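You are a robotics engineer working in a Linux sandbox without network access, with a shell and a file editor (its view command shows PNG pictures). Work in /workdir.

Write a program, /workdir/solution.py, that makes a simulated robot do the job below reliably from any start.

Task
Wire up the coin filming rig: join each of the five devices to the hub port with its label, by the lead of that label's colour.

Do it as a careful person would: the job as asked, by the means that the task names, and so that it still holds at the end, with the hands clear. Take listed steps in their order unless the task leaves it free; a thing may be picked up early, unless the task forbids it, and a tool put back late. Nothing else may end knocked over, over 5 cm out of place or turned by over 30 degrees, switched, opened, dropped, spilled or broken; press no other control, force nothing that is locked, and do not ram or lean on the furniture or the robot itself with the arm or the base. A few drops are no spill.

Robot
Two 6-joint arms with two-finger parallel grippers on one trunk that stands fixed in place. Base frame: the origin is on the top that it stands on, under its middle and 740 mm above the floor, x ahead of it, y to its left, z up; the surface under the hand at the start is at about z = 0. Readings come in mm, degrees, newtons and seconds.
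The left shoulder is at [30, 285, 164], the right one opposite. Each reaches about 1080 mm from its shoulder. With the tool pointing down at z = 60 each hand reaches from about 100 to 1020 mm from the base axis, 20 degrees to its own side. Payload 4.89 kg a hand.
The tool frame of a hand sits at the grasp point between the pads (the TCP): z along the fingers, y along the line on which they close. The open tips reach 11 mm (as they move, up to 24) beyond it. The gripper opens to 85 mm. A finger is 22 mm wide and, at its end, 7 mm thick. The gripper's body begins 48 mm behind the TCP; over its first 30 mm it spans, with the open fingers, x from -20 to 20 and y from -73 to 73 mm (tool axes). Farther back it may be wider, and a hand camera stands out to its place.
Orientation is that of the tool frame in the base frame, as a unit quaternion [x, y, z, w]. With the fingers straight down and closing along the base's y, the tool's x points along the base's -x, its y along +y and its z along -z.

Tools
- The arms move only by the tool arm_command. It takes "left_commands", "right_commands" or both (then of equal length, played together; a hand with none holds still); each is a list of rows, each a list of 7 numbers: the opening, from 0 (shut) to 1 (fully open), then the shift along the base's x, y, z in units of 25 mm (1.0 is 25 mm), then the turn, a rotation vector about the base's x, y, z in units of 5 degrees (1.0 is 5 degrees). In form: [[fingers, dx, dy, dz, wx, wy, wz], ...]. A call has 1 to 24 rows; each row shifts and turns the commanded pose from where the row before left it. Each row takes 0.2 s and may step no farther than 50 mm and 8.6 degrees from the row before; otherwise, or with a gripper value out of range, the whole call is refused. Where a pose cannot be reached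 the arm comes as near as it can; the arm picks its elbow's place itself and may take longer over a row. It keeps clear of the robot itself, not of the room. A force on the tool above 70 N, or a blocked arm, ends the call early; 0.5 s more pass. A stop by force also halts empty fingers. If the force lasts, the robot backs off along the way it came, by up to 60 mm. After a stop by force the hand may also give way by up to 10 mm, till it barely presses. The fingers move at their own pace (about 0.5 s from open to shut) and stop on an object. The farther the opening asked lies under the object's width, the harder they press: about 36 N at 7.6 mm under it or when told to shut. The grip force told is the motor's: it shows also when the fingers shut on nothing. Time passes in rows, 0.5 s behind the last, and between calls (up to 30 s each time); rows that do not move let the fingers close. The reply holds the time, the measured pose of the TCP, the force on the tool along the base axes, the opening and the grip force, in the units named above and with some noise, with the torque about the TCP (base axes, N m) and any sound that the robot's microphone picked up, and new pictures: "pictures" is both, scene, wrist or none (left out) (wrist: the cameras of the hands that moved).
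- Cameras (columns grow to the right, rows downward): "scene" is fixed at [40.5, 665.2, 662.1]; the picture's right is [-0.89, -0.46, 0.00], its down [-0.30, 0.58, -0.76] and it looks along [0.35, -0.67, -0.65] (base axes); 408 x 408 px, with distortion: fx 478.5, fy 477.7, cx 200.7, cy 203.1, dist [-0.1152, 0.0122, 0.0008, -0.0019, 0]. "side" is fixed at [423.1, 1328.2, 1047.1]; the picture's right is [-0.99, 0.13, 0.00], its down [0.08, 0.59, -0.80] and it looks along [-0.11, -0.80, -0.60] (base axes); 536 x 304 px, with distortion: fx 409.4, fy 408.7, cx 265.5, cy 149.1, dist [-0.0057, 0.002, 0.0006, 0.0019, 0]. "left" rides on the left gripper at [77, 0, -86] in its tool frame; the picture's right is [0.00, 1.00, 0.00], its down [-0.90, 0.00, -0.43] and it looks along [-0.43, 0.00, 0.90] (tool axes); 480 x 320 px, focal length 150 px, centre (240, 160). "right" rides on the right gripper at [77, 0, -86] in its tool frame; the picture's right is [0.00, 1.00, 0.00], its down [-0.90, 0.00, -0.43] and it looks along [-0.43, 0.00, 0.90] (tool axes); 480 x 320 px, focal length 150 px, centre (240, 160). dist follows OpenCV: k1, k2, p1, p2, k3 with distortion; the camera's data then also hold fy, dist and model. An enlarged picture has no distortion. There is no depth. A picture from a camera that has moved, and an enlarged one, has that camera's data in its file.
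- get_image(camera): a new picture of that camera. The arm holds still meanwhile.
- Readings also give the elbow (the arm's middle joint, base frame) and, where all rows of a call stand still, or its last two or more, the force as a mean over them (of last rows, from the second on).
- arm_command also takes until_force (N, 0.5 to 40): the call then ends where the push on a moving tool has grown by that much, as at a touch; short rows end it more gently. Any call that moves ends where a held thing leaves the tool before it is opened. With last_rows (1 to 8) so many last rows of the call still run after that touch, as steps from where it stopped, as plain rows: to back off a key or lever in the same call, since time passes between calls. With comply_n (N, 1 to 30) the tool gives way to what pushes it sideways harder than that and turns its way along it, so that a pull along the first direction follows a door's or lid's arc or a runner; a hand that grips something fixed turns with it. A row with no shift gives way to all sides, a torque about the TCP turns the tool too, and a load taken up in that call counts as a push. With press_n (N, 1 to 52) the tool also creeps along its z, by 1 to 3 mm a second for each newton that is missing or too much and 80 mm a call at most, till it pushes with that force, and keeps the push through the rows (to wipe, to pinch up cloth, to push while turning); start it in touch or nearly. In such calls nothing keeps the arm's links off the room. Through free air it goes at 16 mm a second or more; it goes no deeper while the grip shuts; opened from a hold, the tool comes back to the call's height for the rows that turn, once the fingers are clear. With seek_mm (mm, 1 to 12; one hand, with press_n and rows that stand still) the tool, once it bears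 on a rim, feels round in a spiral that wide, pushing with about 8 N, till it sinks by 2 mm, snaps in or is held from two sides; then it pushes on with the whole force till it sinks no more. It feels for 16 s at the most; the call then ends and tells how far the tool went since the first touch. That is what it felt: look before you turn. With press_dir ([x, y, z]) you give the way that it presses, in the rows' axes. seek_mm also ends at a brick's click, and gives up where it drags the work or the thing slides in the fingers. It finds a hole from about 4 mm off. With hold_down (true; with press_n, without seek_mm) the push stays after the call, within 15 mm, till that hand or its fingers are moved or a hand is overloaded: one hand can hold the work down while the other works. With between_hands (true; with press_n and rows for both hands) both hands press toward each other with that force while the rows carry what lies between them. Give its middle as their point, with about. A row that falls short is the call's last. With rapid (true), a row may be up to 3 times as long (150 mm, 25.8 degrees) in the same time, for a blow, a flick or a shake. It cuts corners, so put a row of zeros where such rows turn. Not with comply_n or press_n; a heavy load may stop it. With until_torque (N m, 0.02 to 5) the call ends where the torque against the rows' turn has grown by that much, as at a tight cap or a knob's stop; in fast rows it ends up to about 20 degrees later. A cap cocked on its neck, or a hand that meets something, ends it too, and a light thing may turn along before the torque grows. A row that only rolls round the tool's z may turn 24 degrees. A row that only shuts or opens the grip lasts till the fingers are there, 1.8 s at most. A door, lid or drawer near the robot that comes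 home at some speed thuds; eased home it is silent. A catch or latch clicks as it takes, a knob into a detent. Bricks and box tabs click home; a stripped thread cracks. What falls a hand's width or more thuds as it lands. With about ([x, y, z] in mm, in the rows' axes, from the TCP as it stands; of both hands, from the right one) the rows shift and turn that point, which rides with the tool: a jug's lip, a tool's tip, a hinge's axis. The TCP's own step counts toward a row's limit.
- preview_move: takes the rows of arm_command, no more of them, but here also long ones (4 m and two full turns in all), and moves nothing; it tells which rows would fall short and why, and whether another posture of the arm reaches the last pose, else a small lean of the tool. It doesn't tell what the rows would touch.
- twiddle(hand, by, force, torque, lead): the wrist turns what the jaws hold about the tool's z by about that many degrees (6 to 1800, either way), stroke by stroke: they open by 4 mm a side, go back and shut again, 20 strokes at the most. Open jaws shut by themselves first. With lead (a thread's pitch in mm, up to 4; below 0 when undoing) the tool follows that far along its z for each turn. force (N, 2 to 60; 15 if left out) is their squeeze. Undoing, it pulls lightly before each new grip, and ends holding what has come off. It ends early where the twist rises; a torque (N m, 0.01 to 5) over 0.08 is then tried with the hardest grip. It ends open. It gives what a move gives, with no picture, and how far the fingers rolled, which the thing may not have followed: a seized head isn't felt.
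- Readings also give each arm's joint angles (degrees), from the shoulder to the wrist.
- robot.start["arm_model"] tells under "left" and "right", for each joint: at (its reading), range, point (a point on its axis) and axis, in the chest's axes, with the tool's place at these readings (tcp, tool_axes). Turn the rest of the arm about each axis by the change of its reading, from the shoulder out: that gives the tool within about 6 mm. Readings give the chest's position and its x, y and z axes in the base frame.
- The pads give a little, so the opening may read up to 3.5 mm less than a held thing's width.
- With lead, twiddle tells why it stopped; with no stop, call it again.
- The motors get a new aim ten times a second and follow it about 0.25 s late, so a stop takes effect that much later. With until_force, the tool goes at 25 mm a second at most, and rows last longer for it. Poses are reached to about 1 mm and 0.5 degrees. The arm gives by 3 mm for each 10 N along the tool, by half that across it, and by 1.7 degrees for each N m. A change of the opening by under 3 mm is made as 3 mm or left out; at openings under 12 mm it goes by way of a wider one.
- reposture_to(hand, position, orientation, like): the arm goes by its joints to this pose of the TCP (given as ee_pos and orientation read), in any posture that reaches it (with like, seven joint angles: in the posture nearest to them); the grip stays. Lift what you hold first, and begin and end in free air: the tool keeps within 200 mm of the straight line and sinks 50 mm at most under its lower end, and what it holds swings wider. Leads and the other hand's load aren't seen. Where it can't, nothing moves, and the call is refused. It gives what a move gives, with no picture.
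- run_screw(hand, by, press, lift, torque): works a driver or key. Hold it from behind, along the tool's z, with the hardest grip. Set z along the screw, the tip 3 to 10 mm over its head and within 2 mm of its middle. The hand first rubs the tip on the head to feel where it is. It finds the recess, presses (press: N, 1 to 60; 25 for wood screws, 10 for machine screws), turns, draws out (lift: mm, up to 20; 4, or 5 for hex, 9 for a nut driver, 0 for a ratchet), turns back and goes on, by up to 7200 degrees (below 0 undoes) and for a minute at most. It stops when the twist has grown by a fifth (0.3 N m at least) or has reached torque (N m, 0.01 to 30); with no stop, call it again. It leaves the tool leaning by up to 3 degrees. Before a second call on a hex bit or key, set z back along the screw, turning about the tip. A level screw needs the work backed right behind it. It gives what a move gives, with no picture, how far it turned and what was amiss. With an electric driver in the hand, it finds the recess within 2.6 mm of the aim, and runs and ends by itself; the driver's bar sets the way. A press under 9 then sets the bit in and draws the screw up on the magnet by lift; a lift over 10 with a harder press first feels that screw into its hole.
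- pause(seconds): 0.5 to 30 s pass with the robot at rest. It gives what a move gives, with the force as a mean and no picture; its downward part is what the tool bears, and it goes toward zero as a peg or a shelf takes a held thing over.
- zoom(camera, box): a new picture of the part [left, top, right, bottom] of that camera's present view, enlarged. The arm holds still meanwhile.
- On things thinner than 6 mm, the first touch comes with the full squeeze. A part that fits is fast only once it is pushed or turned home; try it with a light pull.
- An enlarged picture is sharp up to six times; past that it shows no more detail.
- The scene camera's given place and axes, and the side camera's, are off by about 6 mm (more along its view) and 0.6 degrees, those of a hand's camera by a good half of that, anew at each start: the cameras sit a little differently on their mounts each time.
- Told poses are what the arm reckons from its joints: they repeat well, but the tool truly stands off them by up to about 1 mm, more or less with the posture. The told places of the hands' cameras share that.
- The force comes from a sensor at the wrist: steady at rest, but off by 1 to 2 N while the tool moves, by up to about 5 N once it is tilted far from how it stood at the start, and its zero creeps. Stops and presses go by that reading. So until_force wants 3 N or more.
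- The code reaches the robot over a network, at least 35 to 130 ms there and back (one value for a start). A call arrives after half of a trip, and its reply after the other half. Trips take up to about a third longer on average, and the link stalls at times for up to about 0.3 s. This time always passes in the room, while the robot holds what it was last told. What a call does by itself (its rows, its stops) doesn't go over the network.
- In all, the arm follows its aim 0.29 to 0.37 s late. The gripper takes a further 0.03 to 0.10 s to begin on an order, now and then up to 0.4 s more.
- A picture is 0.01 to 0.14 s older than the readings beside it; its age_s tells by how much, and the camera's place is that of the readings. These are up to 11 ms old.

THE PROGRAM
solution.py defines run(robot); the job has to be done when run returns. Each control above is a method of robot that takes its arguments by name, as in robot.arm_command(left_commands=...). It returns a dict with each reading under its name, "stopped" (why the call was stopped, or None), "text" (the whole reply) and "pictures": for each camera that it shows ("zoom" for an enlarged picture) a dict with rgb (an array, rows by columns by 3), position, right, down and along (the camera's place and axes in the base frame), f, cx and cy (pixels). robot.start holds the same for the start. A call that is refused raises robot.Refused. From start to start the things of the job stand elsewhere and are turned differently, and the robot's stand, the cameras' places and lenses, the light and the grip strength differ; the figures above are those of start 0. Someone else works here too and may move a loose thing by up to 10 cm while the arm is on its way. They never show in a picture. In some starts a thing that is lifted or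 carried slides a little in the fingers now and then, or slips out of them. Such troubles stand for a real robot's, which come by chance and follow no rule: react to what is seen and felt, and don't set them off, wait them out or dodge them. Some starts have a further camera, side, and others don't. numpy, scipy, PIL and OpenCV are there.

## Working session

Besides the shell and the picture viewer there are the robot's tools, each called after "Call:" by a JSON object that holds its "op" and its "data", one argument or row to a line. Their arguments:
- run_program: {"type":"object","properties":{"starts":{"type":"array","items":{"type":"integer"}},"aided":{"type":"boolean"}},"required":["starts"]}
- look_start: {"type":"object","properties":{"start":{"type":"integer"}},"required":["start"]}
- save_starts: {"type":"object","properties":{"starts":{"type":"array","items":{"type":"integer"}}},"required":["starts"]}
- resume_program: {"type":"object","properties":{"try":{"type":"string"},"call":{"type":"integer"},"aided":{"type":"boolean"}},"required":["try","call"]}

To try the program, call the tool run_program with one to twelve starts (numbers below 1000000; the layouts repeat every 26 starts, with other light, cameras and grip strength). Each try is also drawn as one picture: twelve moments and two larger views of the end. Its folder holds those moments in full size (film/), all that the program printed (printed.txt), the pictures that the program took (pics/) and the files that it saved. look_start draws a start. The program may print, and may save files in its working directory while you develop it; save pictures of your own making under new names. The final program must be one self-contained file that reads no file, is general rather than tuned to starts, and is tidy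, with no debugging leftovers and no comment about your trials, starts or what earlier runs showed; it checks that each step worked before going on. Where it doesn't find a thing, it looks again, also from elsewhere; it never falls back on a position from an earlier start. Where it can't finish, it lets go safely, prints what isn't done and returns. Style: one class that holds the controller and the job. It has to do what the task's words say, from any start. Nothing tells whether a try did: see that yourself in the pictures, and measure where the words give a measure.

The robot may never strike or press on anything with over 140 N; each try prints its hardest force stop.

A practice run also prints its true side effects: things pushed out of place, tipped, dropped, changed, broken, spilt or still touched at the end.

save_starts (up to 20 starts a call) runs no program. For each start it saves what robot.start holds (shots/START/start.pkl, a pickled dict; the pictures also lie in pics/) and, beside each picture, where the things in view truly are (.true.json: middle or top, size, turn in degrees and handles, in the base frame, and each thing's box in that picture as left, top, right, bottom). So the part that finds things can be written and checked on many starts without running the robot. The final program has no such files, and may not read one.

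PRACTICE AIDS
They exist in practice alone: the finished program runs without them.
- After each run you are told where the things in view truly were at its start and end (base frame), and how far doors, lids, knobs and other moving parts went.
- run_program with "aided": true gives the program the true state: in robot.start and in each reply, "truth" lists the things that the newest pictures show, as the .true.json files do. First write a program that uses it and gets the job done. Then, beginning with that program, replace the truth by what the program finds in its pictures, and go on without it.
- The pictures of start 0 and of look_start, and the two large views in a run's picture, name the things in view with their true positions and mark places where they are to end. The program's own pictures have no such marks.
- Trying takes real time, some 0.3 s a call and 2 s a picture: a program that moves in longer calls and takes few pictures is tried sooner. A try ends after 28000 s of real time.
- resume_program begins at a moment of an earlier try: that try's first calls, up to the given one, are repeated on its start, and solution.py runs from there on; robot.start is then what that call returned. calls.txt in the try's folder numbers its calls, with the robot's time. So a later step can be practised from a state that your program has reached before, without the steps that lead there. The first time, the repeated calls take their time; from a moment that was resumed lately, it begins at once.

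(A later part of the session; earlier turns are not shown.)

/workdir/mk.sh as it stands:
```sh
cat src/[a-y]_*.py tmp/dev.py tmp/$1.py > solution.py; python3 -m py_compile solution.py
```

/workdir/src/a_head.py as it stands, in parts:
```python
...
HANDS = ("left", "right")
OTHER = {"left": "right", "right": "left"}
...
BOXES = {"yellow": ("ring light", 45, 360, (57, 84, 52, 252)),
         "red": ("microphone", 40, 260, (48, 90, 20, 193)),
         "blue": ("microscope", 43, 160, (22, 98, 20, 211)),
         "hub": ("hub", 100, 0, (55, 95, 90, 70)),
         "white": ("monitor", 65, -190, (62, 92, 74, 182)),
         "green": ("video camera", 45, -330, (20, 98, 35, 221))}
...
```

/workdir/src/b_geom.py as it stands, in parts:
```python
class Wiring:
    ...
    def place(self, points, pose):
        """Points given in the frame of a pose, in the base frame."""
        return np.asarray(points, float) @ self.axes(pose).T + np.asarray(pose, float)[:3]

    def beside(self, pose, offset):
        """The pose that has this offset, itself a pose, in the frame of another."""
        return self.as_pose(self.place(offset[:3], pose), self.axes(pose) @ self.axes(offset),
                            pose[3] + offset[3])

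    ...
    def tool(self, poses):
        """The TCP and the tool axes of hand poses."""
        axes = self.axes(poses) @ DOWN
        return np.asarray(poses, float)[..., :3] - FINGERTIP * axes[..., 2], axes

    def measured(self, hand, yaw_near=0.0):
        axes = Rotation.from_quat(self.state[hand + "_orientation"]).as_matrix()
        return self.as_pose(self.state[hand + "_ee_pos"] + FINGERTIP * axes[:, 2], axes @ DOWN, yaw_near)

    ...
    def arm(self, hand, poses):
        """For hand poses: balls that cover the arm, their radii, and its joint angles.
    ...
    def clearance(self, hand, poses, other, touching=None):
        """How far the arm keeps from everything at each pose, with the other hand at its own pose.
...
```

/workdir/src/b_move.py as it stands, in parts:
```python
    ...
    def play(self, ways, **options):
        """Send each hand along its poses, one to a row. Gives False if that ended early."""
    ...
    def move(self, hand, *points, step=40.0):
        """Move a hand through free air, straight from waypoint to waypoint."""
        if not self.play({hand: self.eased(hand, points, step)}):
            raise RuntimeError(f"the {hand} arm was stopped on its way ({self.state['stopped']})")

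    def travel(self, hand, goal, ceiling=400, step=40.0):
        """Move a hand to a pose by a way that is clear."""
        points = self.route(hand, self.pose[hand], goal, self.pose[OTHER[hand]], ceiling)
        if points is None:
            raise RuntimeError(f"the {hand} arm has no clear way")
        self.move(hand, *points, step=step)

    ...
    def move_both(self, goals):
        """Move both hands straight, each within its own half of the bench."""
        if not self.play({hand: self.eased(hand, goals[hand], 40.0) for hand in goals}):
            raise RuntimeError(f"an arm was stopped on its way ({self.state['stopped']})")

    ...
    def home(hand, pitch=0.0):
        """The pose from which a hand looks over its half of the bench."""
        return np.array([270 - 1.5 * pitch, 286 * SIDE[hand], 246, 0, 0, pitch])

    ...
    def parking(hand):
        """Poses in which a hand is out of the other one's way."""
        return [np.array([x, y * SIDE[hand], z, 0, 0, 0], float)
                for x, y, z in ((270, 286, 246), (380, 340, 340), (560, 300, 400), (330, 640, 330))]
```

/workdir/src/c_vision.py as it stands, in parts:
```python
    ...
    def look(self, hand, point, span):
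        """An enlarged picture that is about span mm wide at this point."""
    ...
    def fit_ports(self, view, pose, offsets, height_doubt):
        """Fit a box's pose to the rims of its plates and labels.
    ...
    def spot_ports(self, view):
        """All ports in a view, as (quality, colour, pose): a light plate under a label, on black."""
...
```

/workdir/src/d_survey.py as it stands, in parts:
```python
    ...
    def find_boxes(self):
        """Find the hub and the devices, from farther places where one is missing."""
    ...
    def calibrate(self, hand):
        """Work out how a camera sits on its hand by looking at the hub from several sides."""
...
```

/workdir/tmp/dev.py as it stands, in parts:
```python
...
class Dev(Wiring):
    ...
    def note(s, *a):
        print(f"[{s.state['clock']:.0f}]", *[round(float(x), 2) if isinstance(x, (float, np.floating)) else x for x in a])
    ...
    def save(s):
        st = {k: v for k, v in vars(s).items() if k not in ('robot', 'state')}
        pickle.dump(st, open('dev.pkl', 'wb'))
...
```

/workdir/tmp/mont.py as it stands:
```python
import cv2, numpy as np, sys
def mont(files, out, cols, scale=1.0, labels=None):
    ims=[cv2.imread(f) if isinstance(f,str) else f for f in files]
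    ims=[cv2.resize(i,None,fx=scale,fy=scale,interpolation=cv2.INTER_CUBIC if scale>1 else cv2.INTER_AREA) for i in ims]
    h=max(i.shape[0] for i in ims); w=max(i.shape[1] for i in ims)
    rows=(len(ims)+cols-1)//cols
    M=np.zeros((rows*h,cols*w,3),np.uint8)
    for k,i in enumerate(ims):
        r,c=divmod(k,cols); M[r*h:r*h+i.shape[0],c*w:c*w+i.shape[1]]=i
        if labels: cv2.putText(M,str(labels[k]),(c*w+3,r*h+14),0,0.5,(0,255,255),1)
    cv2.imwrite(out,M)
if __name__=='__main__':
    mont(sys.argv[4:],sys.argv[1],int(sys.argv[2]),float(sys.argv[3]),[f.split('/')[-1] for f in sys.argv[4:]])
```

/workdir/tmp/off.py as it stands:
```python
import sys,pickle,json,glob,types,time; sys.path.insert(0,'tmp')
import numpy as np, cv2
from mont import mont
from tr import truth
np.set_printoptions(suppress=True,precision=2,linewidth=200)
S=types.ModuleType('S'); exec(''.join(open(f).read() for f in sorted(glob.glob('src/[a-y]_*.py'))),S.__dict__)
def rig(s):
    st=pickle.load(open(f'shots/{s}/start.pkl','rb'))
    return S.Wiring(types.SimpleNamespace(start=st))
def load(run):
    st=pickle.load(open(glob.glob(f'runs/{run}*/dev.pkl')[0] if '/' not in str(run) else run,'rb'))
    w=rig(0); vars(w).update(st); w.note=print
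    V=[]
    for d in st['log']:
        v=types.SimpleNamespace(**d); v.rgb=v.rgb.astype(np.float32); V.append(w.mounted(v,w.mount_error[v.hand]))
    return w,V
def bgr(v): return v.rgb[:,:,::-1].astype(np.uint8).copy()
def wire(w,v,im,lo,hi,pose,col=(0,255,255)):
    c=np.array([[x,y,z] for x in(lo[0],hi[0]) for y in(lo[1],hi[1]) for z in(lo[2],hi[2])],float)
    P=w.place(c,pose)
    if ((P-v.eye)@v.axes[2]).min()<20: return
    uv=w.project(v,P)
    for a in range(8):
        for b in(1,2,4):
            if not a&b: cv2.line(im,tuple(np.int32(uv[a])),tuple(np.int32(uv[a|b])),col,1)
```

View /workdir/runs/014_start0/film.png

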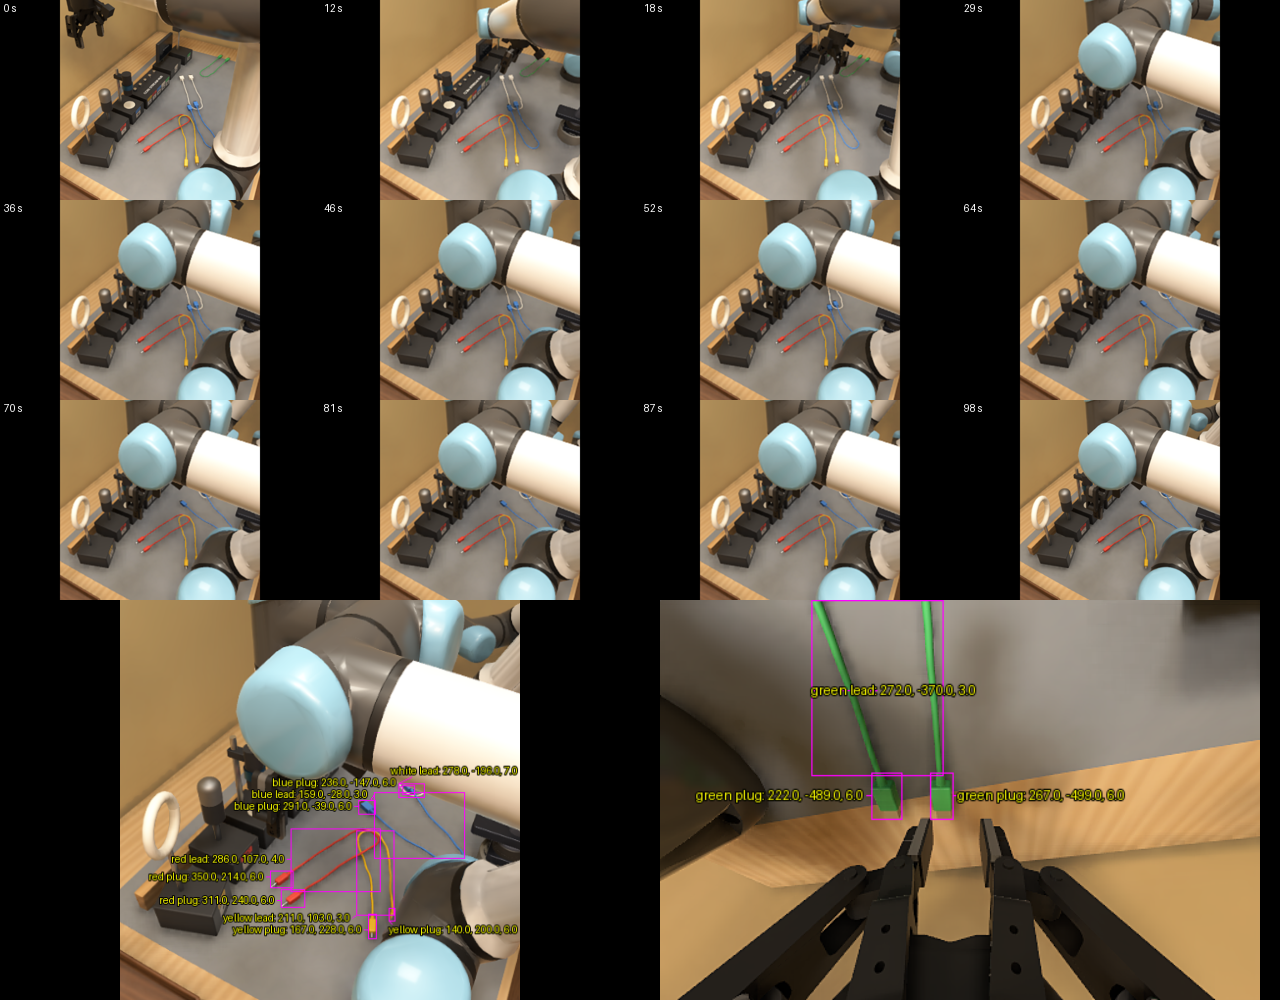

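```bash
cd /workdir; cat > tmp/t.py <<'E'
import sys; sys.path.insert(0,'tmp')
from off import *
w,V=load('014')
plug=np.array([267.83,-497.36,5.88,-102.84,0,0]); 
for pitch in (-20,-10,0):
  for dz in (0,22,60):
    p=w.beside(plug,np.array([-3,0,-0.7,0,0,pitch]))+[0,0,dz,0,0,0]
    print(pitch,dz,w.arm('right',p)[2],w.clearance('right',p,w.pose['left']))
print(w.pose, V[-1].pose)
E
python3 tmp/t.py
cat > tmp/x2.py <<'E'
def run(robot):
    w = Dev(robot)
    print(w.measured('right'), w.state['right_joint angles'])
    plug=np.array([267.83,-497.36,5.88,-102.84,0,0])
    p=w.beside(plug,np.array([-3,0,-0.7,0,0,-20]))+[0,0,22,0,0,0]
    way=w.way([w.pose['right'],p],10)
    tcp, axes = w.tool(way)
    turns = Rotation.from_matrix(axes[1:] @ axes[:-1].transpose(0, 2, 1))
    rows=np.c_[np.full(len(way) - 1, .4), np.diff(tcp, axis=0) / 25, turns.as_rotvec(degrees=True) / 5].tolist()
    print(robot.preview_move(right_commands=rows)['text'][:800])
    r=robot.arm_command(right_commands=rows,pictures='none'); print(r['text'][:1200])
E
sh mk.sh x2
```

```text
-20 0 [[-32.26 -18.17 164.19 152.92 108.82  69.44]] [-100.]
-20 22 [[-32.26 -26.06 161.86 142.7  108.82  69.44]] [-100.]
-20 60 [[-32.26 -35.31 157.37 128.96 108.82  69.44]] [70.27]
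-10 0 [[-45.05 -27.02 163.71 142.06  98.45  57.39]] [-100.]
-10 22 [[-45.05 -33.6  161.09 132.87  98.45  57.39]] [-100.]
-10 60 [[-45.05 -40.95 156.26 120.69  98.45  57.39]] [24.44]
0 0 [[-56.9  -31.14 162.1  130.96  90.    45.94]] [-100.]
0 22 [[-56.9  -36.55 159.4  122.85  90.    45.94]] [27.48]
0 60 [[-56.9  -42.56 154.47 111.91  90.    45.94]] [5.47]
{'left': array([270., 286., 246.,   0.,   0.,   0.]), 'right': array([ 280.33, -497.46,   42.99, -102.6 ,    0.39,  -18.29])} [ 296.39 -501.57   65.59 -102.35    0.15  -15.76]
```

Call:
{"op": "resume_program", "data": {
  "try": "014_start0",
  "call": 99
}}

```text
start 0: the program crashed; ended at 96 s after 0 calls; force stops 0; side effects: none; picture: runs/015_start0/film.png
truly, at the start (base frame, mm): yellow lead middle [211.0, 103.0, 3.0]; yellow plug middle [140.0, 200.0, 6.0], turned 26.0 degrees; yellow plug middle [167.0, 228.0, 6.0], turned 22.0 degrees; red lead middle [286.0, 107.0, 4.0]; red plug middle [311.0, 240.0, 6.0], turned -19.0 degrees; red plug middle [350.0, 214.0, 6.0], turned -16.0 degrees; blue lead middle [169.0, 52.0, 3.0]; blue plug middle [244.0, -59.0, 6.0], turned -145.0 degrees; blue plug middle [258.0, -26.0, 6.0], turned -140.0 degrees; white lead middle [281.0, -117.0, 3.0]; white plug middle [336.0, -233.0, 6.0], turned -144.0 degrees; white plug middle [373.0, -206.0, 6.0], turned -144.0 degrees; green lead middle [272.0, -370.0, 3.0]; green plug middle [222.0, -489.0, 6.0], turned 168.0 degrees; green plug middle [267.0, -499.0, 6.0], turned 168.0 degrees; preview monitor middle [465.0, -230.0, 91.0], turned -90.0 degrees
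truly, at the end (base frame, mm): yellow lead middle [211.0, 103.0, 3.0]; yellow plug middle [140.0, 200.0, 6.0], turned 26.0 degrees; yellow plug middle [167.0, 228.0, 6.0], turned 22.0 degrees; red lead middle [286.0, 107.0, 4.0]; red plug middle [311.0, 240.0, 6.0], turned -19.0 degrees; red plug middle [350.0, 214.0, 6.0], turned -16.0 degrees; blue lead middle [159.0, -28.0, 3.0]; blue plug middle [236.0, -147.0, 6.0], turned -134.0 degrees; blue plug middle [291.0, -39.0, 6.0], turned -117.0 degrees; white lead middle [278.0, -196.0, 7.0]; white plug middle [360.0, -289.0, 6.0], turned -130.0 degrees; white plug middle [402.0, -230.0, 26.0], turned -90.0 degrees; green lead middle [272.0, -370.0, 3.0]; green plug middle [222.0, -489.0, 6.0], turned 168.0 degrees; green plug middle [267.0, -499.0, 6.0], turned 168.0 degrees; video camera middle [454.0, -371.0, 110.0], turned -94.0 degrees
Traceback (most recent call last):
  File "solution.py", line 733, in run
    w = Dev(robot)
  File "solution.py", line 713, in __init__
    super().__init__(robot)
    ~~~~~~~~~~~~~~~~^^^^^^^
  File "solution.py", line 85, in __init__
    picture = robot.start["pictures"][hand]
              ~~~~~~~~~~~~~~~~~~~~~~~^^^^^^
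KeyError: 'left'
```

```bash
cd /workdir; cat > tmp/x2.py <<'E'
def run(robot):
    w = Dev(robot)
    try:
        w.move_both({h: [np.r_[w.pose[h][:2], max(w.pose[h][2], 320), 0, 0, 0], w.home(h) + [0, 0, 70, 0, 0, 0]] for h in HANDS})
        w.find_boxes()
        for h in HANDS:
            w.calibrate(h); w.travel(h, w.home(h))
        w.note({k: v[:4] for k, v in w.boxes.items()}, w.bench)
        hand='left'
        def see(name):
            w.opening[hand]=85
            w.travel(hand, w.beside(w.boxes[name], np.array([-70,0,70,0,0,-30.])))
            v=w.look(hand, w.boxes[name][:3]+[0,0,10],200)
            p=[p for p in w.spot_ports(v) if p[1]==name][0][2]
            p,q,_=w.fit_ports(v,p,[0],0.02); w.boxes[name]=p; w.note(name,p,q)
        for name in ('yellow',):
            see(name)
            w.opening[hand]=20
            b=w.boxes[name]
            w.travel(hand, w.beside(b, np.array([-30,0,-5,0,0,-35.])))
            for k in range(30):
                w.play({hand:[w.pose[hand]+np.r_[w.axes(b)[:,0]*4,0,0,0]]})
                F=w.state[hand+'_wrist_force']; print('%.0f:%.1f,%.1f'%(w.measured(hand)[0],F[0],F[1]),end=' ')
                if F[0]<-20: break
            w.move(hand,w.pose[hand]-[30,0,-20,0,0,0]); see(name)
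    finally:
        w.save()
E
sh mk.sh x2
```

```text
(no output)
```

Call:
{"op": "run_program", "data": {
  "starts": [11,0]
}}

```text
start 11: the program crashed; ended at 39 s after 26 calls; force stops 0; side effects: none; picture: runs/016_start11/film.png
truly, at the start (base frame, mm): yellow lead middle [151.0, 248.0, 3.0]; yellow plug middle [206.0, 363.0, 6.0], turned -36.0 degrees; yellow plug middle [244.0, 336.0, 6.0], turned -36.0 degrees; red lead middle [321.0, 22.0, 3.0]; red plug middle [334.0, 153.0, 6.0], turned -21.0 degrees; red plug middle [378.0, 136.0, 6.0], turned -10.0 degrees; blue lead middle [178.0, -40.0, 3.0]; blue plug middle [184.0, -168.0, 6.0], turned -167.0 degrees; blue plug middle [229.0, -157.0, 6.0], turned -167.0 degrees; white lead middle [314.0, -92.0, 3.0]; white plug middle [292.0, -227.0, 6.0], turned -178.0 degrees; white plug middle [338.0, -205.0, 6.0], turned 171.0 degrees; green lead middle [207.0, -228.0, 25.0]; green plug middle [208.0, -337.0, 6.0], turned -155.0 degrees; green plug middle [250.0, -318.0, 6.0], turned -155.0 degrees; microphone middle [465.0, 220.0, 96.0], turned -90.0 degrees
truly, at the end (base frame, mm): yellow lead middle [151.0, 248.0, 3.0]; yellow plug middle [206.0, 363.0, 6.0], turned -36.0 degrees; yellow plug middle [244.0, 336.0, 6.0], turned -36.0 degrees; red lead middle [321.0, 22.0, 3.0]; red plug middle [334.0, 153.0, 6.0], turned -21.0 degrees; red plug middle [378.0, 136.0, 6.0], turned -10.0 degrees; blue lead middle [178.0, -40.0, 3.0]; blue plug middle [184.0, -168.0, 6.0], turned -167.0 degrees; blue plug middle [229.0, -157.0, 6.0], turned -167.0 degrees; white lead middle [314.0, -92.0, 3.0]; white plug middle [292.0, -227.0, 6.0], turned -178.0 degrees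; white plug middle [338.0, -205.0, 6.0], turned 171.0 degrees; green lead middle [207.0, -228.0, 25.0]; green plug middle [208.0, -337.0, 6.0], turned -155.0 degrees; green plug middle [250.0, -318.0, 6.0], turned -155.0 degrees; ring light middle [405.0, 332.0, 126.0], turned -79.0 degrees
[20] calibrate left [ -1.06  -2.6   -3.86   0.29  -0.13   0.16 414.32 -40.43  -0.13] 0.31 4
[36] calibrate right [  0.7    1.27   0.44   0.07  -0.01   0.09 415.01 -39.29  -0.08] 0.28 4
[39] {'hub': array([415.01, -39.29,  26.  ,  -0.08]), 'yellow': array([355.41, 322.68,  30.09,  10.12]), 'blue': array([412.62, 123.43,  28.85,  -0.13]), 'red': array([411.83, 221.86,  30.68,  -0.29]), 'green': array([ 412.21, -369.77,   27.15,   -0.12]), 'white': array([ 412.52, -230.71,   27.21,   -0.16])} [412.73 -38.95]
Traceback (most recent call last):
  File "solution.py", line 748, in run
    see(name)
    ~~~^^^^^^
  File "solution.py", line 743, in see
    w.travel(hand, w.beside(w.boxes[name], np.array([-70,0,70,0,0,-30.])))
    ~~~~~~~~^^^^^^^^^^^^^^^^^^^^^^^^^^^^^^^^^^^^^^^^^^^^^^^^^^^^^^^^^^^^^^
  File "solution.py", line 285, in travel
    raise RuntimeError(f"the {hand} arm has no clear way")
RuntimeError: the left arm has no clear way

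start 0: the program crashed; ended at 36 s after 26 calls; force stops 0; side effects: none; picture: runs/016_start0/film.png
truly, at the start (base frame, mm): yellow lead middle [211.0, 103.0, 3.0]; yellow plug middle [140.0, 200.0, 6.0], turned 26.0 degrees; yellow plug middle [167.0, 228.0, 6.0], turned 22.0 degrees; red lead middle [286.0, 107.0, 4.0]; red plug middle [311.0, 240.0, 6.0], turned -19.0 degrees; red plug middle [350.0, 214.0, 6.0], turned -16.0 degrees; blue lead middle [169.0, 52.0, 3.0]; blue plug middle [244.0, -59.0, 6.0], turned -145.0 degrees; blue plug middle [258.0, -26.0, 6.0], turned -140.0 degrees; white lead middle [281.0, -117.0, 3.0]; white plug middle [336.0, -233.0, 6.0], turned -144.0 degrees; white plug middle [373.0, -206.0, 6.0], turned -144.0 degrees; green lead middle [272.0, -370.0, 3.0]; green plug middle [222.0, -489.0, 6.0], turned 168.0 degrees; green plug middle [267.0, -499.0, 6.0], turned 168.0 degrees; preview monitor middle [465.0, -230.0, 91.0], turned -90.0 degrees
truly, at the end (base frame, mm): yellow lead middle [211.0, 103.0, 3.0]; yellow plug middle [140.0, 200.0, 6.0], turned 26.0 degrees; yellow plug middle [167.0, 228.0, 6.0], turned 22.0 degrees; red lead middle [286.0, 107.0, 4.0]; red plug middle [311.0, 240.0, 6.0], turned -19.0 degrees; red plug middle [350.0, 214.0, 6.0], turned -16.0 degrees; blue lead middle [169.0, 52.0, 3.0]; blue plug middle [244.0, -59.0, 6.0], turned -145.0 degrees; blue plug middle [258.0, -26.0, 6.0], turned -140.0 degrees; white lead middle [281.0, -117.0, 3.0]; white plug middle [336.0, -233.0, 6.0], turned -144.0 degrees; white plug middle [373.0, -206.0, 6.0], turned -144.0 degrees; green lead middle [272.0, -370.0, 3.0]; green plug middle [222.0, -489.0, 6.0], turned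 168.0 degrees; green plug middle [267.0, -499.0, 6.0], turned 168.0 degrees; ring light middle [442.0, 338.0, 126.0], turned -71.0 degrees
[18] calibrate left [ -2.55  -2.42   6.82   0.09   0.05   0.59 407.35 -37.92  -2.05] 0.32 4
[33] calibrate right [  2.65   1.78   5.26   0.24   0.29   0.32 408.03 -37.83  -2.02] 0.25 4
[36] {'hub': array([408.03, -37.83,  26.  ,  -2.02]), 'yellow': array([387.87, 324.36,  37.22,  17.73]), 'red': array([406.9 , 224.1 ,  37.34,  -0.56]), 'blue': array([407.75, 125.15,  34.6 ,  -0.81]), 'green': array([ 397.1 , -367.58,   29.22,   -4.5 ]), 'white': array([ 407.8 , -230.96,   30.46,   -0.13])} [408.34 -36.74]
Traceback (most recent call last):
  File "solution.py", line 748, in run
    see(name)
    ~~~^^^^^^
  File "solution.py", line 743, in see
    w.travel(hand, w.beside(w.boxes[name], np.array([-70,0,70,0,0,-30.])))
    ~~~~~~~~^^^^^^^^^^^^^^^^^^^^^^^^^^^^^^^^^^^^^^^^^^^^^^^^^^^^^^^^^^^^^^
  File "solution.py", line 285, in travel
    raise RuntimeError(f"the {hand} arm has no clear way")
RuntimeError: the left arm has no clear way
```

```bash
cd /workdir; cat > tmp/t.py <<'E'
import sys; sys.path.insert(0,'tmp')
from off import *
w,V=load('014')
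for bx in (415,365):
 for by in (-40,10,60,110):
  w.bench=np.array([bx,by]); w.boxes={n:np.array([bx,by+S.BOXES[n][2],26,0,0,0.]) for n in S.BOXES}
  for name,gap,yaw in (('yellow',0,0),('yellow',57,10),('green',0,0),('green',35,-10),('red',0,0),('white',0,0)):
    old=w.boxes[name].copy(); w.boxes[name]=old+[-gap,0,0,yaw,0,0]
    out=[]
    for hand in S.HANDS:
      o=[]
      for pitch in (0,-10,-20,-30):
        ps=[w.beside(w.boxes[name],np.array([s,0,0,0,0,pitch])) for s in (-16,-40)]
        o.append(max(w.clearance(hand,ps,p,name).min() for p in w.parking(S.OTHER[hand])))
      out.append(np.int32(o))
    print(bx,by,name,gap,*out)
    w.boxes[name]=old
E
python3 tmp/t.py
```

```text
415 -40 yellow 0 [  15   21 -100 -100] [15 21 10 -5]
415 -40 yellow 57 [  15   21 -100 -100] [15 12  4 -6]
415 -40 green 0 [-20   0   2 -14] [ -20    0 -100 -100]
415 -40 green 35 [-20   0  -7 -21] [ -20    0 -100 -100]
415 -40 red 0 [ 8 21 27 32] [ 8 21 27 31]
415 -40 white 0 [15 21 27 27] [15 21 27 33]
415 10 yellow 0 [  15   21 -100 -100] [ 15  21   2 -14]
415 10 yellow 57 [  15 -100 -100 -100] [ 15  -1 -14 -26]
415 10 green 0 [-20   0  10  -5] [ -20    0 -100 -100]
415 10 green 35 [-20   0   7  -3] [ -20    0 -100 -100]
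415 10 red 0 [   8   21   27 -100] [ 8 21 24 11]
415 10 white 0 [15 21 27 33] [15 21 27 33]
415 60 yellow 0 [  15   21 -100 -100] [ 15  21   4 -14]
415 60 yellow 57 [  15 -100 -100 -100] [ 15  -3 -23 -40]
415 60 green 0 [-20   0  21  11] [ -20    0   21 -100]
415 60 green 35 [-20   0  21  18] [ -20    0   21 -100]
415 60 red 0 [   8   21 -100 -100] [ 8 21 10 -5]
415 60 white 0 [15 21 27 33] [15 21 27 33]
415 110 yellow 0 [  15   21 -100 -100] [-100 -100 -100  -12]
415 110 yellow 57 [  15 -100 -100 -100] [-100  -10  -20  -39]
415 110 green 0 [-20   0  21  31] [-20 -10 -10 -10]
415 110 green 35 [-20   0  21  32] [-20 -19 -15 -10]
415 110 red 0 [   8   21 -100 -100] [-10 -10 -10 -14]
415 110 white 0 [15 21 27 33] [-10 -10 -10 -10]
365 -40 yellow 0 [  15   21 -100 -100] [ 15   9  -3 -14]
365 -40 yellow 57 [  15 -100 -100 -100] [ 10   5 -10 -18]
365 -40 green 0 [-20   0 -18 -34] [ -20 -100 -100 -100]
365 -40 green 35 [-20 -10 -21 -33] [ -20 -100 -100 -100]
365 -40 red 0 [   8   21   27 -100] [ 8 21 27 29]
365 -40 white 0 [15 21 27 25] [  15   21   27 -100]
365 10 yellow 0 [  15 -100 -100 -100] [ 15   0 -18 -34]
365 10 yellow 57 [-100 -100 -100 -100] [ -4 -16 -24 -42]
365 10 green 0 [-20   0  -3 -14] [ -20    0 -100 -100]
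365 10 green 35 [-20   0   1 -11] [ -20 -100 -100 -100]
365 10 red 0 [   8   21 -100 -100] [ 8 21 18  6]
365 10 white 0 [15 21 27 33] [15 21 27 33]
365 60 yellow 0 [  15 -100 -100 -100] [ 15   0 -20 -38]
365 60 yellow 57 [-100 -100 -100 -100] [ -6 -27 -44 -53]
365 60 green 0 [-20   0  18   6] [ -20    0 -100 -100]
365 60 green 35 [-20   0  21  12] [ -20    0 -100 -100]
365 60 red 0 [   8   21 -100 -100] [  8   9  -3 -14]
365 60 white 0 [15 21 27 33] [15 21 27 33]
365 110 yellow 0 [  15 -100 -100 -100] [-100 -100  -16  -36]
365 110 yellow 57 [-100 -100 -100 -100] [-100  -23  -45  -63]
365 110 green 0 [-20   0  21  29] [ -20  -25  -24 -100]
365 110 green 35 [-20   0  21  26] [ -30  -39  -38 -100]
365 110 red 0 [   8 -100 -100 -100] [-10 -10 -18 -34]
365 110 white 0 [15 21 27 33] [-10 -10 -10 -10]
```

```bash
cd /workdir; python3 - <<'E'
import pickle
st=pickle.load(open('shots/0/start.pkl','rb'))
m=st['arm_model']
for h in m:
    print(h)
    v=m[h]
    if isinstance(v,dict):
        for k,x in v.items():
            if k=='joints':
                for j in x: print('  ',j)
            else: print('  ',k,x)
    else: print(v)
E
```

```text
left
   at [12.45, 2.78, 0.0, 87.87, 90.6, 89.98, 12.42]
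   range [[-170.0, 170.0], [-95.0, 112.0], [0.0, 0.0], [2.0, 164.0], [-66.0, 273.0], [-170.0, 170.0], [-175.0, 175.0]]
   point [[60.0, 420.0, 0.0], [30.3, 285.2, 0.0], [30.3, 285.2, 0.0], [78.6, 408.7, 424.5], [461.4, 324.2, 420.1], [434.0, 200.2, 420.1], [531.6, 178.7, 320.0]]
   axis [[0.0, 0.0, -1.0], [0.2155, 0.9765, 0.0], [0.0, 0.0, 0.0], [0.2155, 0.9765, 0.0], [-0.2155, -0.9765, 0.0], [0.9765, -0.2155, -0.0009], [0.001, 0.0002, 1.0]]
   slides [False, False, False, False, False, False, False]
   tcp [531.4, 178.6, 177.9]
   tool_axes [[-1.0, 0.0005, 0.001], [0.0005, 1.0, -0.0002], [-0.001, -0.0002, -1.0]]
right
   at [5.15, -4.54, 0.0, 93.73, 89.24, 89.98, 5.18]
   range [[-170.0, 170.0], [-95.0, 112.0], [0.0, 0.0], [2.0, 164.0], [-66.0, 273.0], [-170.0, 170.0], [-175.0, 175.0]]
   point [[60.0, -420.0, 0.0], [47.6, -282.6, 0.0], [47.6, -282.6, 0.0], [25.9, -416.0, 423.7], [416.2, -380.8, 429.2], [404.8, -254.3, 429.2], [504.5, -245.3, 329.3]]
   axis [[0.0, 0.0, 1.0], [-0.0898, 0.996, 0.0], [0.0, 0.0, 0.0], [-0.0898, 0.996, 0.0], [0.0898, -0.996, 0.0], [-0.996, -0.0898, -0.0007], [0.0007, 0.0005, -1.0]]
   slides [False, False, False, False, False, False, False]
   tcp [504.6, -245.3, 187.3]
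   tool_axes [[-1.0, 0.0005, -0.0007], [0.0005, 1.0, 0.0005], [0.0007, 0.0005, -1.0]]
```

```bash
cd /workdir; cat >> tmp/dev.py <<'E'
def resumed(robot, run):
    import glob
    st = pickle.load(open(glob.glob(f'/workdir/runs/{run}*/dev.pkl')[0], 'rb'))
    state = robot.start
    w = Dev.__new__(Dev); vars(w).update(st); w.robot = robot; w.state = state; w.log = []
    state['pictures'] = pickle.load(open('/workdir/shots/0/start.pkl', 'rb'))['pictures']
    w.pose = {h: w.measured(h, w.pose[h][3]) for h in HANDS}
    return w
def rows_for(w, way, opening=.4):
    tcp, axes = w.tool(way)
    turns = Rotation.from_matrix(axes[1:] @ axes[:-1].transpose(0, 2, 1))
    return np.c_[np.full(len(way) - 1, opening), np.diff(tcp, axis=0) / 25, turns.as_rotvec(degrees=True) / 5].tolist()
E
cat > tmp/x3.py <<'E'
def run(robot):
    w = resumed(robot, '014')
    print(w.measured('right'), w.state['right_joint angles'])
    plug=np.array([267.83,-497.36,5.88,-102.84,0,0])
    p=w.beside(plug,np.array([-3,0,-0.7,0,0,-20]))+[0,0,22,0,0,0]
    rows=rows_for(w,w.way([w.pose['right'],p],10))
    print(robot.preview_move(right_commands=rows)['text'][:800])
    r=w.state=robot.arm_command(right_commands=rows,pictures='none'); print(r['text'][:700])
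    w.pose['right']=w.measured('right')
    w.opening['right']=85
    w.move('right', w.pose['right']+[0,0,60,0,0,10])
    b=w.boxes['green']
    for st in ([-60,150,110,-75,0,-40],[-20,-130,150,80,0,-30],[-130,0,150,0,0,-10],[-110,90,150,-40,0,-30]):
        g=w.beside(b,np.array(st,float))
        try: w.travel('right',g)
        except RuntimeError as e: print(e); continue
        w.look('right',w.place([50,0,110],b),420)
    w.save()
E
sh mk.sh x3
```

```text
(no output)
```

Call:
{"op": "resume_program", "data": {
  "try": "014_start0",
  "call": 99
}}

```text
start 0: the program ran to its end; ended at 108 s after 9 calls; force stops 0; side effects: none; picture: runs/017_start0/film.png
truly, at the start (base frame, mm): yellow lead middle [211.0, 103.0, 3.0]; yellow plug middle [140.0, 200.0, 6.0], turned 26.0 degrees; yellow plug middle [167.0, 228.0, 6.0], turned 22.0 degrees; red lead middle [286.0, 107.0, 4.0]; red plug middle [311.0, 240.0, 6.0], turned -19.0 degrees; red plug middle [350.0, 214.0, 6.0], turned -16.0 degrees; blue lead middle [169.0, 52.0, 3.0]; blue plug middle [244.0, -59.0, 6.0], turned -145.0 degrees; blue plug middle [258.0, -26.0, 6.0], turned -140.0 degrees; white lead middle [281.0, -117.0, 3.0]; white plug middle [336.0, -233.0, 6.0], turned -144.0 degrees; white plug middle [373.0, -206.0, 6.0], turned -144.0 degrees; green lead middle [272.0, -370.0, 3.0]; green plug middle [222.0, -489.0, 6.0], turned 168.0 degrees; green plug middle [267.0, -499.0, 6.0], turned 168.0 degrees; preview monitor middle [465.0, -230.0, 91.0], turned -90.0 degrees
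truly, at the end (base frame, mm): yellow lead middle [211.0, 103.0, 3.0]; yellow plug middle [140.0, 200.0, 6.0], turned 26.0 degrees; yellow plug middle [167.0, 228.0, 6.0], turned 22.0 degrees; red lead middle [286.0, 107.0, 4.0]; red plug middle [311.0, 240.0, 6.0], turned -19.0 degrees; red plug middle [350.0, 214.0, 6.0], turned -16.0 degrees; blue lead middle [159.0, -28.0, 3.0]; blue plug middle [236.0, -147.0, 6.0], turned -134.0 degrees; blue plug middle [291.0, -39.0, 6.0], turned -117.0 degrees; white lead middle [278.0, -196.0, 7.0]; white plug middle [360.0, -289.0, 6.0], turned -130.0 degrees; white plug middle [402.0, -230.0, 26.0], turned -90.0 degrees; green lead middle [272.0, -370.0, 3.0]; green plug middle [222.0, -489.0, 6.0], turned 168.0 degrees; green plug middle [267.0, -499.0, 6.0], turned 168.0 degrees; preview monitor middle [466.0, -230.0, 91.0], turned -90.0 degrees
[ 296.29 -501.57   65.59 -102.35    0.15  -15.76] [-34.7, -29.4, 0.0, 154.3, 131.3, 104.5, 66.8]
right hand would fall short: row 4, 5 (row 4: the arm would meet the robot's body; short by 10.0 mm and 1.0 degrees; no clear posture reaches the last pose from here; it does with the tool turned by [3.0, 14.0, -5.0] degrees about the base axes)
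clock: 98.0
left_ee_pos: [269.6, 286.1, 269.9]
left_orientation: [-0.001, 1.0, 0.001, 0.001]
left_wrist_force: [-0.2, -0.6, 0.3]
left_moment: [0.1, -0.03, 0.0]
left_opening: 85.1
left_finger_force: 0.1
left_joint angles: [0.2, -41.4, 0.0, 127.2, 85.8, 90.1, 0.3]
left_elbow: [-221.1, 414.1, 483.0]
right_ee_pos: [281.9, -489.9, 65.6]
right_orientation: [0.769, 0.62, -0.122, 0.099]
right_wrist_force: [-0.2, 0.2, 0.8]
right_moment: [0.03, -0.01, 0.04]
right_opening: 34.6
right_finger_force: 0.1
right_joint angles: [-33.5, -28.4, 0.0, 158.8, 137.3, 106.8, 67.7]
right_elbow: [-104.1, -303.0, 537.9]
right hand out of reach, approached as far as the arm can: row 4 (row 4: the arm would meet the robo
the right arm has no clear way
```

```bash
cd /workdir; python3 - <<'E'
import sys; sys.path.insert(0,'tmp')
from off import *
w,V=load('017')
ims=[]
b=np.array([404.1,-367.5,0,-4.,0,0])
for v in V:
    im=bgr(v); 
    wire(w,v,im,[0,-45,0],[100,45,60],b); wire(w,v,im,[20,-35,0],[98,35,221],b,(0,0,255)); ims.append(im)
mont(ims,'tmp/m1.png',2,1.6)
E
```

```text
(no output)
```

View /workdir/tmp/m1.png

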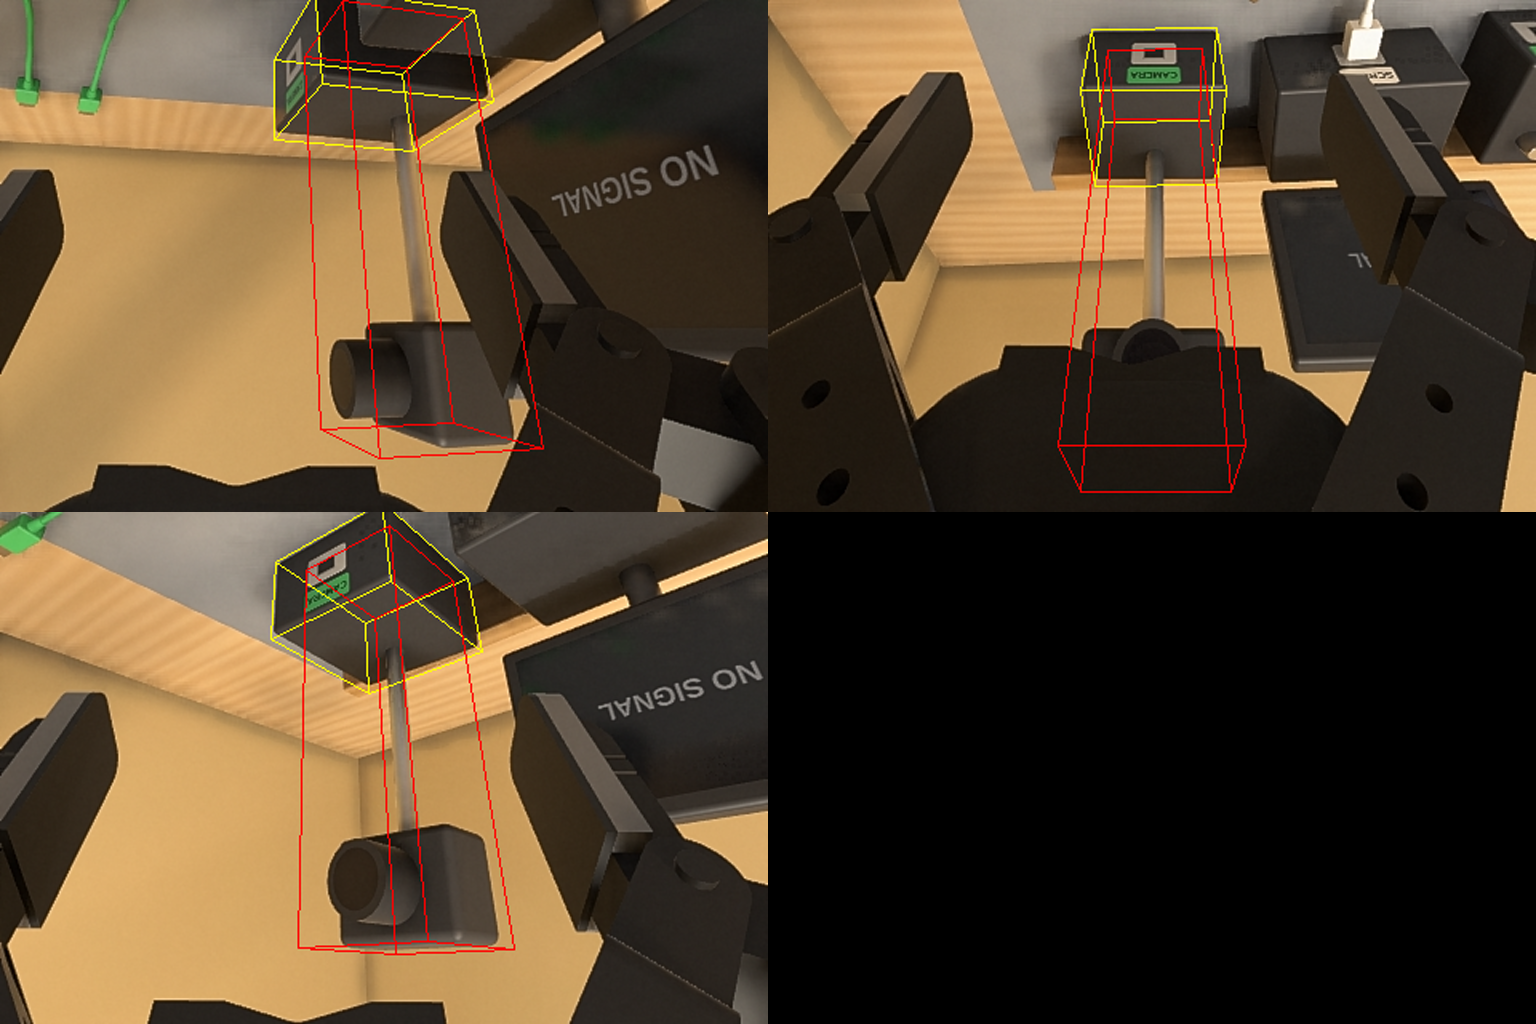

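```bash
cd /workdir; cat > tmp/x3.py <<'E'
import re
def run(robot):
    w = Dev(robot)
    w.move_both({h: [np.r_[w.pose[h][:2], max(w.pose[h][2], 320), 0, 0, 0], w.home(h) + [0, 0, 70, 0, 0, 0]] for h in HANDS})
    w.move('left', np.array([330,640,330,0,0,0.])); w.move('right', np.array([450,-300,200,0,0,0.]))
    rng=np.random.default_rng(1); out=[]; t0=time.time()
    for k in range(260):
        yaw=rng.uniform(-130,130) if k%2 else rng.uniform(-20,20); pitch=rng.uniform(-35,10); roll=rng.uniform(-15,15)*(k%2); z=rng.choice([6,26,26,70]); az=np.radians(rng.uniform(-25,80))
        def P(r): return np.array([60+r*np.cos(az),-420+r*np.sin(az),z,yaw,roll,pitch])
        rs=np.arange(520,100,-1.); J=w.arm('right',[P(r) for r in rs])[2]
        i=np.argmax(~(J[:,2]<148)); r0=rs[i]
        way=[w.pose['right'],P(max(r0,400))+[0,0,100,0,0,0],P(r0+20)]+[P(r0-4*j) for j in range(22)]
        try: t=robot.preview_move(right_commands=rows_for(w,way))['text']
        except robot.Refused as e: t='refused '+str(e)
        m=re.search(r'\(row (\d+): ([^;]*);',t)
        out.append((way,t,m and int(m[1]),m and m[2]))
    pickle.dump(out,open('pv.pkl','wb')); print(time.time()-t0, robot.pause(seconds=.5)['clock'])
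E
sh mk.sh x3
```

```text
(no output)
```

Call:
{"op": "run_program", "data": {
  "starts": [0]
}}

```text
start 0: the program ran to its end; ended at 26 s after 264 calls; force stops 0; side effects: rig camera is still touched; picture: runs/018_start0/film.png
truly, at the start (base frame, mm): yellow lead middle [211.0, 103.0, 3.0]; yellow plug middle [140.0, 200.0, 6.0], turned 26.0 degrees; yellow plug middle [167.0, 228.0, 6.0], turned 22.0 degrees; red lead middle [286.0, 107.0, 4.0]; red plug middle [311.0, 240.0, 6.0], turned -19.0 degrees; red plug middle [350.0, 214.0, 6.0], turned -16.0 degrees; blue lead middle [169.0, 52.0, 3.0]; blue plug middle [244.0, -59.0, 6.0], turned -145.0 degrees; blue plug middle [258.0, -26.0, 6.0], turned -140.0 degrees; white lead middle [281.0, -117.0, 3.0]; white plug middle [336.0, -233.0, 6.0], turned -144.0 degrees; white plug middle [373.0, -206.0, 6.0], turned -144.0 degrees; green lead middle [272.0, -370.0, 3.0]; green plug middle [222.0, -489.0, 6.0], turned 168.0 degrees; green plug middle [267.0, -499.0, 6.0], turned 168.0 degrees; preview monitor middle [465.0, -230.0, 91.0], turned -90.0 degrees
truly, at the end (base frame, mm): yellow lead middle [211.0, 103.0, 3.0]; yellow plug middle [140.0, 200.0, 6.0], turned 26.0 degrees; yellow plug middle [167.0, 228.0, 6.0], turned 22.0 degrees; red lead middle [286.0, 107.0, 4.0]; red plug middle [311.0, 240.0, 6.0], turned -19.0 degrees; red plug middle [350.0, 214.0, 6.0], turned -16.0 degrees; blue lead middle [169.0, 52.0, 3.0]; blue plug middle [244.0, -59.0, 6.0], turned -145.0 degrees; blue plug middle [258.0, -26.0, 6.0], turned -140.0 degrees; white lead middle [281.0, -117.0, 3.0]; white plug middle [336.0, -233.0, 6.0], turned -144.0 degrees; white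 plug middle [373.0, -206.0, 6.0], turned -144.0 degrees; green lead middle [272.0, -370.0, 3.0]; green plug middle [267.0, -499.0, 6.0], turned 168.0 degrees; video camera middle [458.0, -371.0, 112.0], turned -95.0 degrees; preview monitor middle [465.0, -230.0, 91.0], turned -90.0 degrees
94.10621356964111 25.5
```

```bash
cd /workdir; cat > tmp/t.py <<'E'
import sys; sys.path.insert(0,'tmp')
from off import *
import collections
w=rig(0)
out=pickle.load(open('runs/018_start0/pv.pkl','rb'))
print(collections.Counter((o[3]) for o in out))
print([o[1][:100] for o in out if o[2] is None][:3])
rows=[]
for way,t,n,why in out:
    if n is None or n<3: 
        if n: print('early',n,why,way[n],w.arm('right',way[n])[2])
        continue
    Jok=w.arm('right',way[n-1])[2][0]; Jb=w.arm('right',way[n])[2][0]
    rows.append([n,*way[n][2:],*Jok,Jb[2],'body' in why])
R=np.array(rows); np.save('tmp/R.npy',R)
print(np.percentile(R[:,7],[0,2,5,10,25,50,75,100]))
o=np.argsort(R[:,7]); print(R[o[:30]].round(0))
import matplotlib; matplotlib.use('Agg'); import matplotlib.pyplot as plt
f,a=plt.subplots(1,3,figsize=(15,5))
a[0].scatter(R[:,8],R[:,7],c=R[:,9]);a[0].set_xlabel('j4');a[1].scatter(R[:,6],R[:,7],c=R[:,9]);a[1].set_xlabel('lift');a[2].scatter(R[:,9],R[:,7],c=R[:,8]);a[2].set_xlabel('j5');plt.savefig('tmp/m1.png')
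E
python3 tmp/t.py
```

```text
Counter({"the arm would meet the robot's body": 130, None: 126, 'joint 6 at its end (1 is at the shoulder)': 4})
['every row is in reach', 'every row is in reach', 'every row is in reach']
early 1 joint 6 at its end (1 is at the shoulder) [ 189.52  -41.55  126.   -121.66    8.6     1.33] [[ 57.46  -7.51 128.09 122.06  98.58 178.91]]
early 2 joint 6 at its end (1 is at the shoulder) [ 250.51 -492.95   26.    123.27    3.41  -27.34] [[ -56.87  -11.2   145.42  106.85   93.1  -178.56]]
[146.11 150.3  151.46 153.33 155.71 159.18 159.57 160.1 ]
[[   3.   70.  127.   -0.  -17.  -47.  -27.  146.  101.   88. -174.  148.    0.]
 [   8.   70.  125.   -1.  -26.  -45.  -35.  149.   88.   85. -171.  150.    1.]
 [   8.   26.  118.    0.  -28.  -59.  -18.  150.  104.   89. -177.  150.    0.]
 [  12.   70.   81.    1.  -20.  -61.  -38.  151.   96.   79. -143.  151.    1.]
 [  13.   70.  -51.   -7.   10.   16.  -40.  151.  101.   84.   67.  151.    1.]
 [  13.   70.  -19.    0.    8.  -19.  -40.  151.  104.   90.    1.  152.    1.]
 [  16.   70.   93.   -5.  -21.  -67.  -42.  151.   91.   79. -163.  152.    1.]
 [  16.   70.   85.   -4.  -28.  -54.  -35.  151.   97.   70. -143.  152.    1.]
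 [  15.   70.  100.   13.   -1.  -22.  -44.  152.   97.   96. -122.  152.    1.]
 [  17.   70.  -91.   -3.    8.  -42.  -44.  152.  101.   86.   49.  153.    1.]
 [  16.   70.   14.    0.    5.    8.  -42.  152.  106.   91.   -6.  153.    1.]
 [  17.   70.  -20.   -3.    2.   -4.  -42.  153.  108.   92.   16.  153.    1.]
 [  17.   70.  -61.   -6.  -34.   53.  -33.  153.   99.  118.  118.  154.    1.]
 [  19.   70.    0.   -0.    8.  -33.  -48.  153.   99.   94.  -33.  154.    1.]
 [  14.   26. -121.   -8.  -33.   10.  -20.  153.  105.  109.  134.  154.    1.]
 [  21.   70.  -14.    0.    9.   26.  -49.  153.   98.   84.   39.  154.    1.]
 [  19.   70.   18.   -0.    1.   38.  -43.  154.  109.   90.   20.  154.    1.]
 [  18.   26.  115.   15.  -26.   -7.  -23.  154.  104.   75. -122.  154.    1.]
 [  19.   70.    0.   -0.    0.   -7.  -43.  154.  111.   90.   -7.  154.    1.]
 [  20.   70.   -4.    0.   -1.   10.  -43.  154.  112.   90.   14.  154.    1.]
 [  22.   70.  -48.    1.    9.   24.  -46.  154.  106.   81.   71.  154.    1.]
 [  20.   70.  -78.    3.  -22.   45.  -43.  154.  101.  110.  125.  155.    1.]
 [  21.   70.   -7.   -0.   -2.  -22.  -44.  155.  112.   90.  -14.  155.    1.]
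 [  24.   70. -109.    4.    7.  -62.  -49.  155.  103.   83.   47.  155.    1.]
 [  24.   70.   -2.    0.    2.  -48.  -52.  155.  101.   92.  -46.  155.    1.]
 [  22.   70.   14.   -0.   -3.   25.  -45.  155.  113.   91.   11.  155.    1.]
 [  20.   26.  -41.   14.   10.  -67.  -30.  155.  111.   82.  -28.  155.    1.]
 [  24.   70.  -19.    0.   -1.   18.  -50.  155.  106.   91.   37.  155.    1.]
 [  22.   26.   82.   -0.  -25.  -77.  -30.  155.  101.   81. -160.  156.    1.]
 [  23.   70. -124.   -4.  -30.  -20.  -39.  155.  104.  118.  106.  156.    1.]]Traceback (most recent call last):
  File "/workdir/tmp/t.py", line 18, in <module>
    import matplotlib; matplotlib.use('Agg'); import matplotlib.pyplot as plt
    ^^^^^^^^^^^^^^^^^
ModuleNotFoundError: No module named 'matplotlib'
```

```bash
cd /workdir; cat > tmp/t.py <<'E'
import sys; sys.path.insert(0,'tmp')
from off import *
w=rig(0); w.bench=np.array([2000,-2000.])
out=pickle.load(open('runs/018_start0/pv.pkl','rb'))
im=np.full((600,1000,3),255,np.uint8)
def pt(J): return (int((J[3]-60)*7),int(600-(J[2]-140)*25))
park=np.array([330,640,330,0,0,0.])
C=[]
for way,t,n,why in out:
    if n is not None and (n<3 or 'body' not in why): continue
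    ok=way[-1] if n is None else way[n-1]
    J=w.arm('right',ok)[2][0]
    if np.isfinite(J).all(): cv2.circle(im,pt(J),3,(0,160,0),-1)
    if n:
        J=w.arm('right',way[n])[2][0]; cv2.circle(im,pt(J),3,(0,0,255),-1); C.append([J[2],J[3],w.clearance('right',way[n],park)[0]])
for e in range(140,165,2): cv2.putText(im,str(e),(0,pt([0,0,e,0])[1]),0,.4,(0,0,0))
for j in range(60,200,10): cv2.putText(im,str(j),(pt([0,0,0,j])[0],595),0,.4,(0,0,0))
cv2.imwrite('tmp/m1.png',im); C=np.array(C); print(C[np.argsort(-C[:,2])][:20].round())
E
python3 tmp/t.py
```

```text
[[160. 183. 103.]
 [160. 177. 103.]
 [160. 183. 103.]
 [160. 176. 103.]
 [160. 154.  75.]
 [160. 152.  75.]
 [160. 152.  75.]
 [160. 153.  73.]
 [160. 186.  70.]
 [160. 183.  70.]
 [160. 185.  70.]
 [159. 145.  70.]
 [160. 180.  69.]
 [160. 153.  69.]
 [160. 182.  69.]
 [160. 193.  67.]
 [160. 167.  66.]
 [160. 156.  65.]
 [160. 153.  65.]
 [160. 193.  64.]]
```

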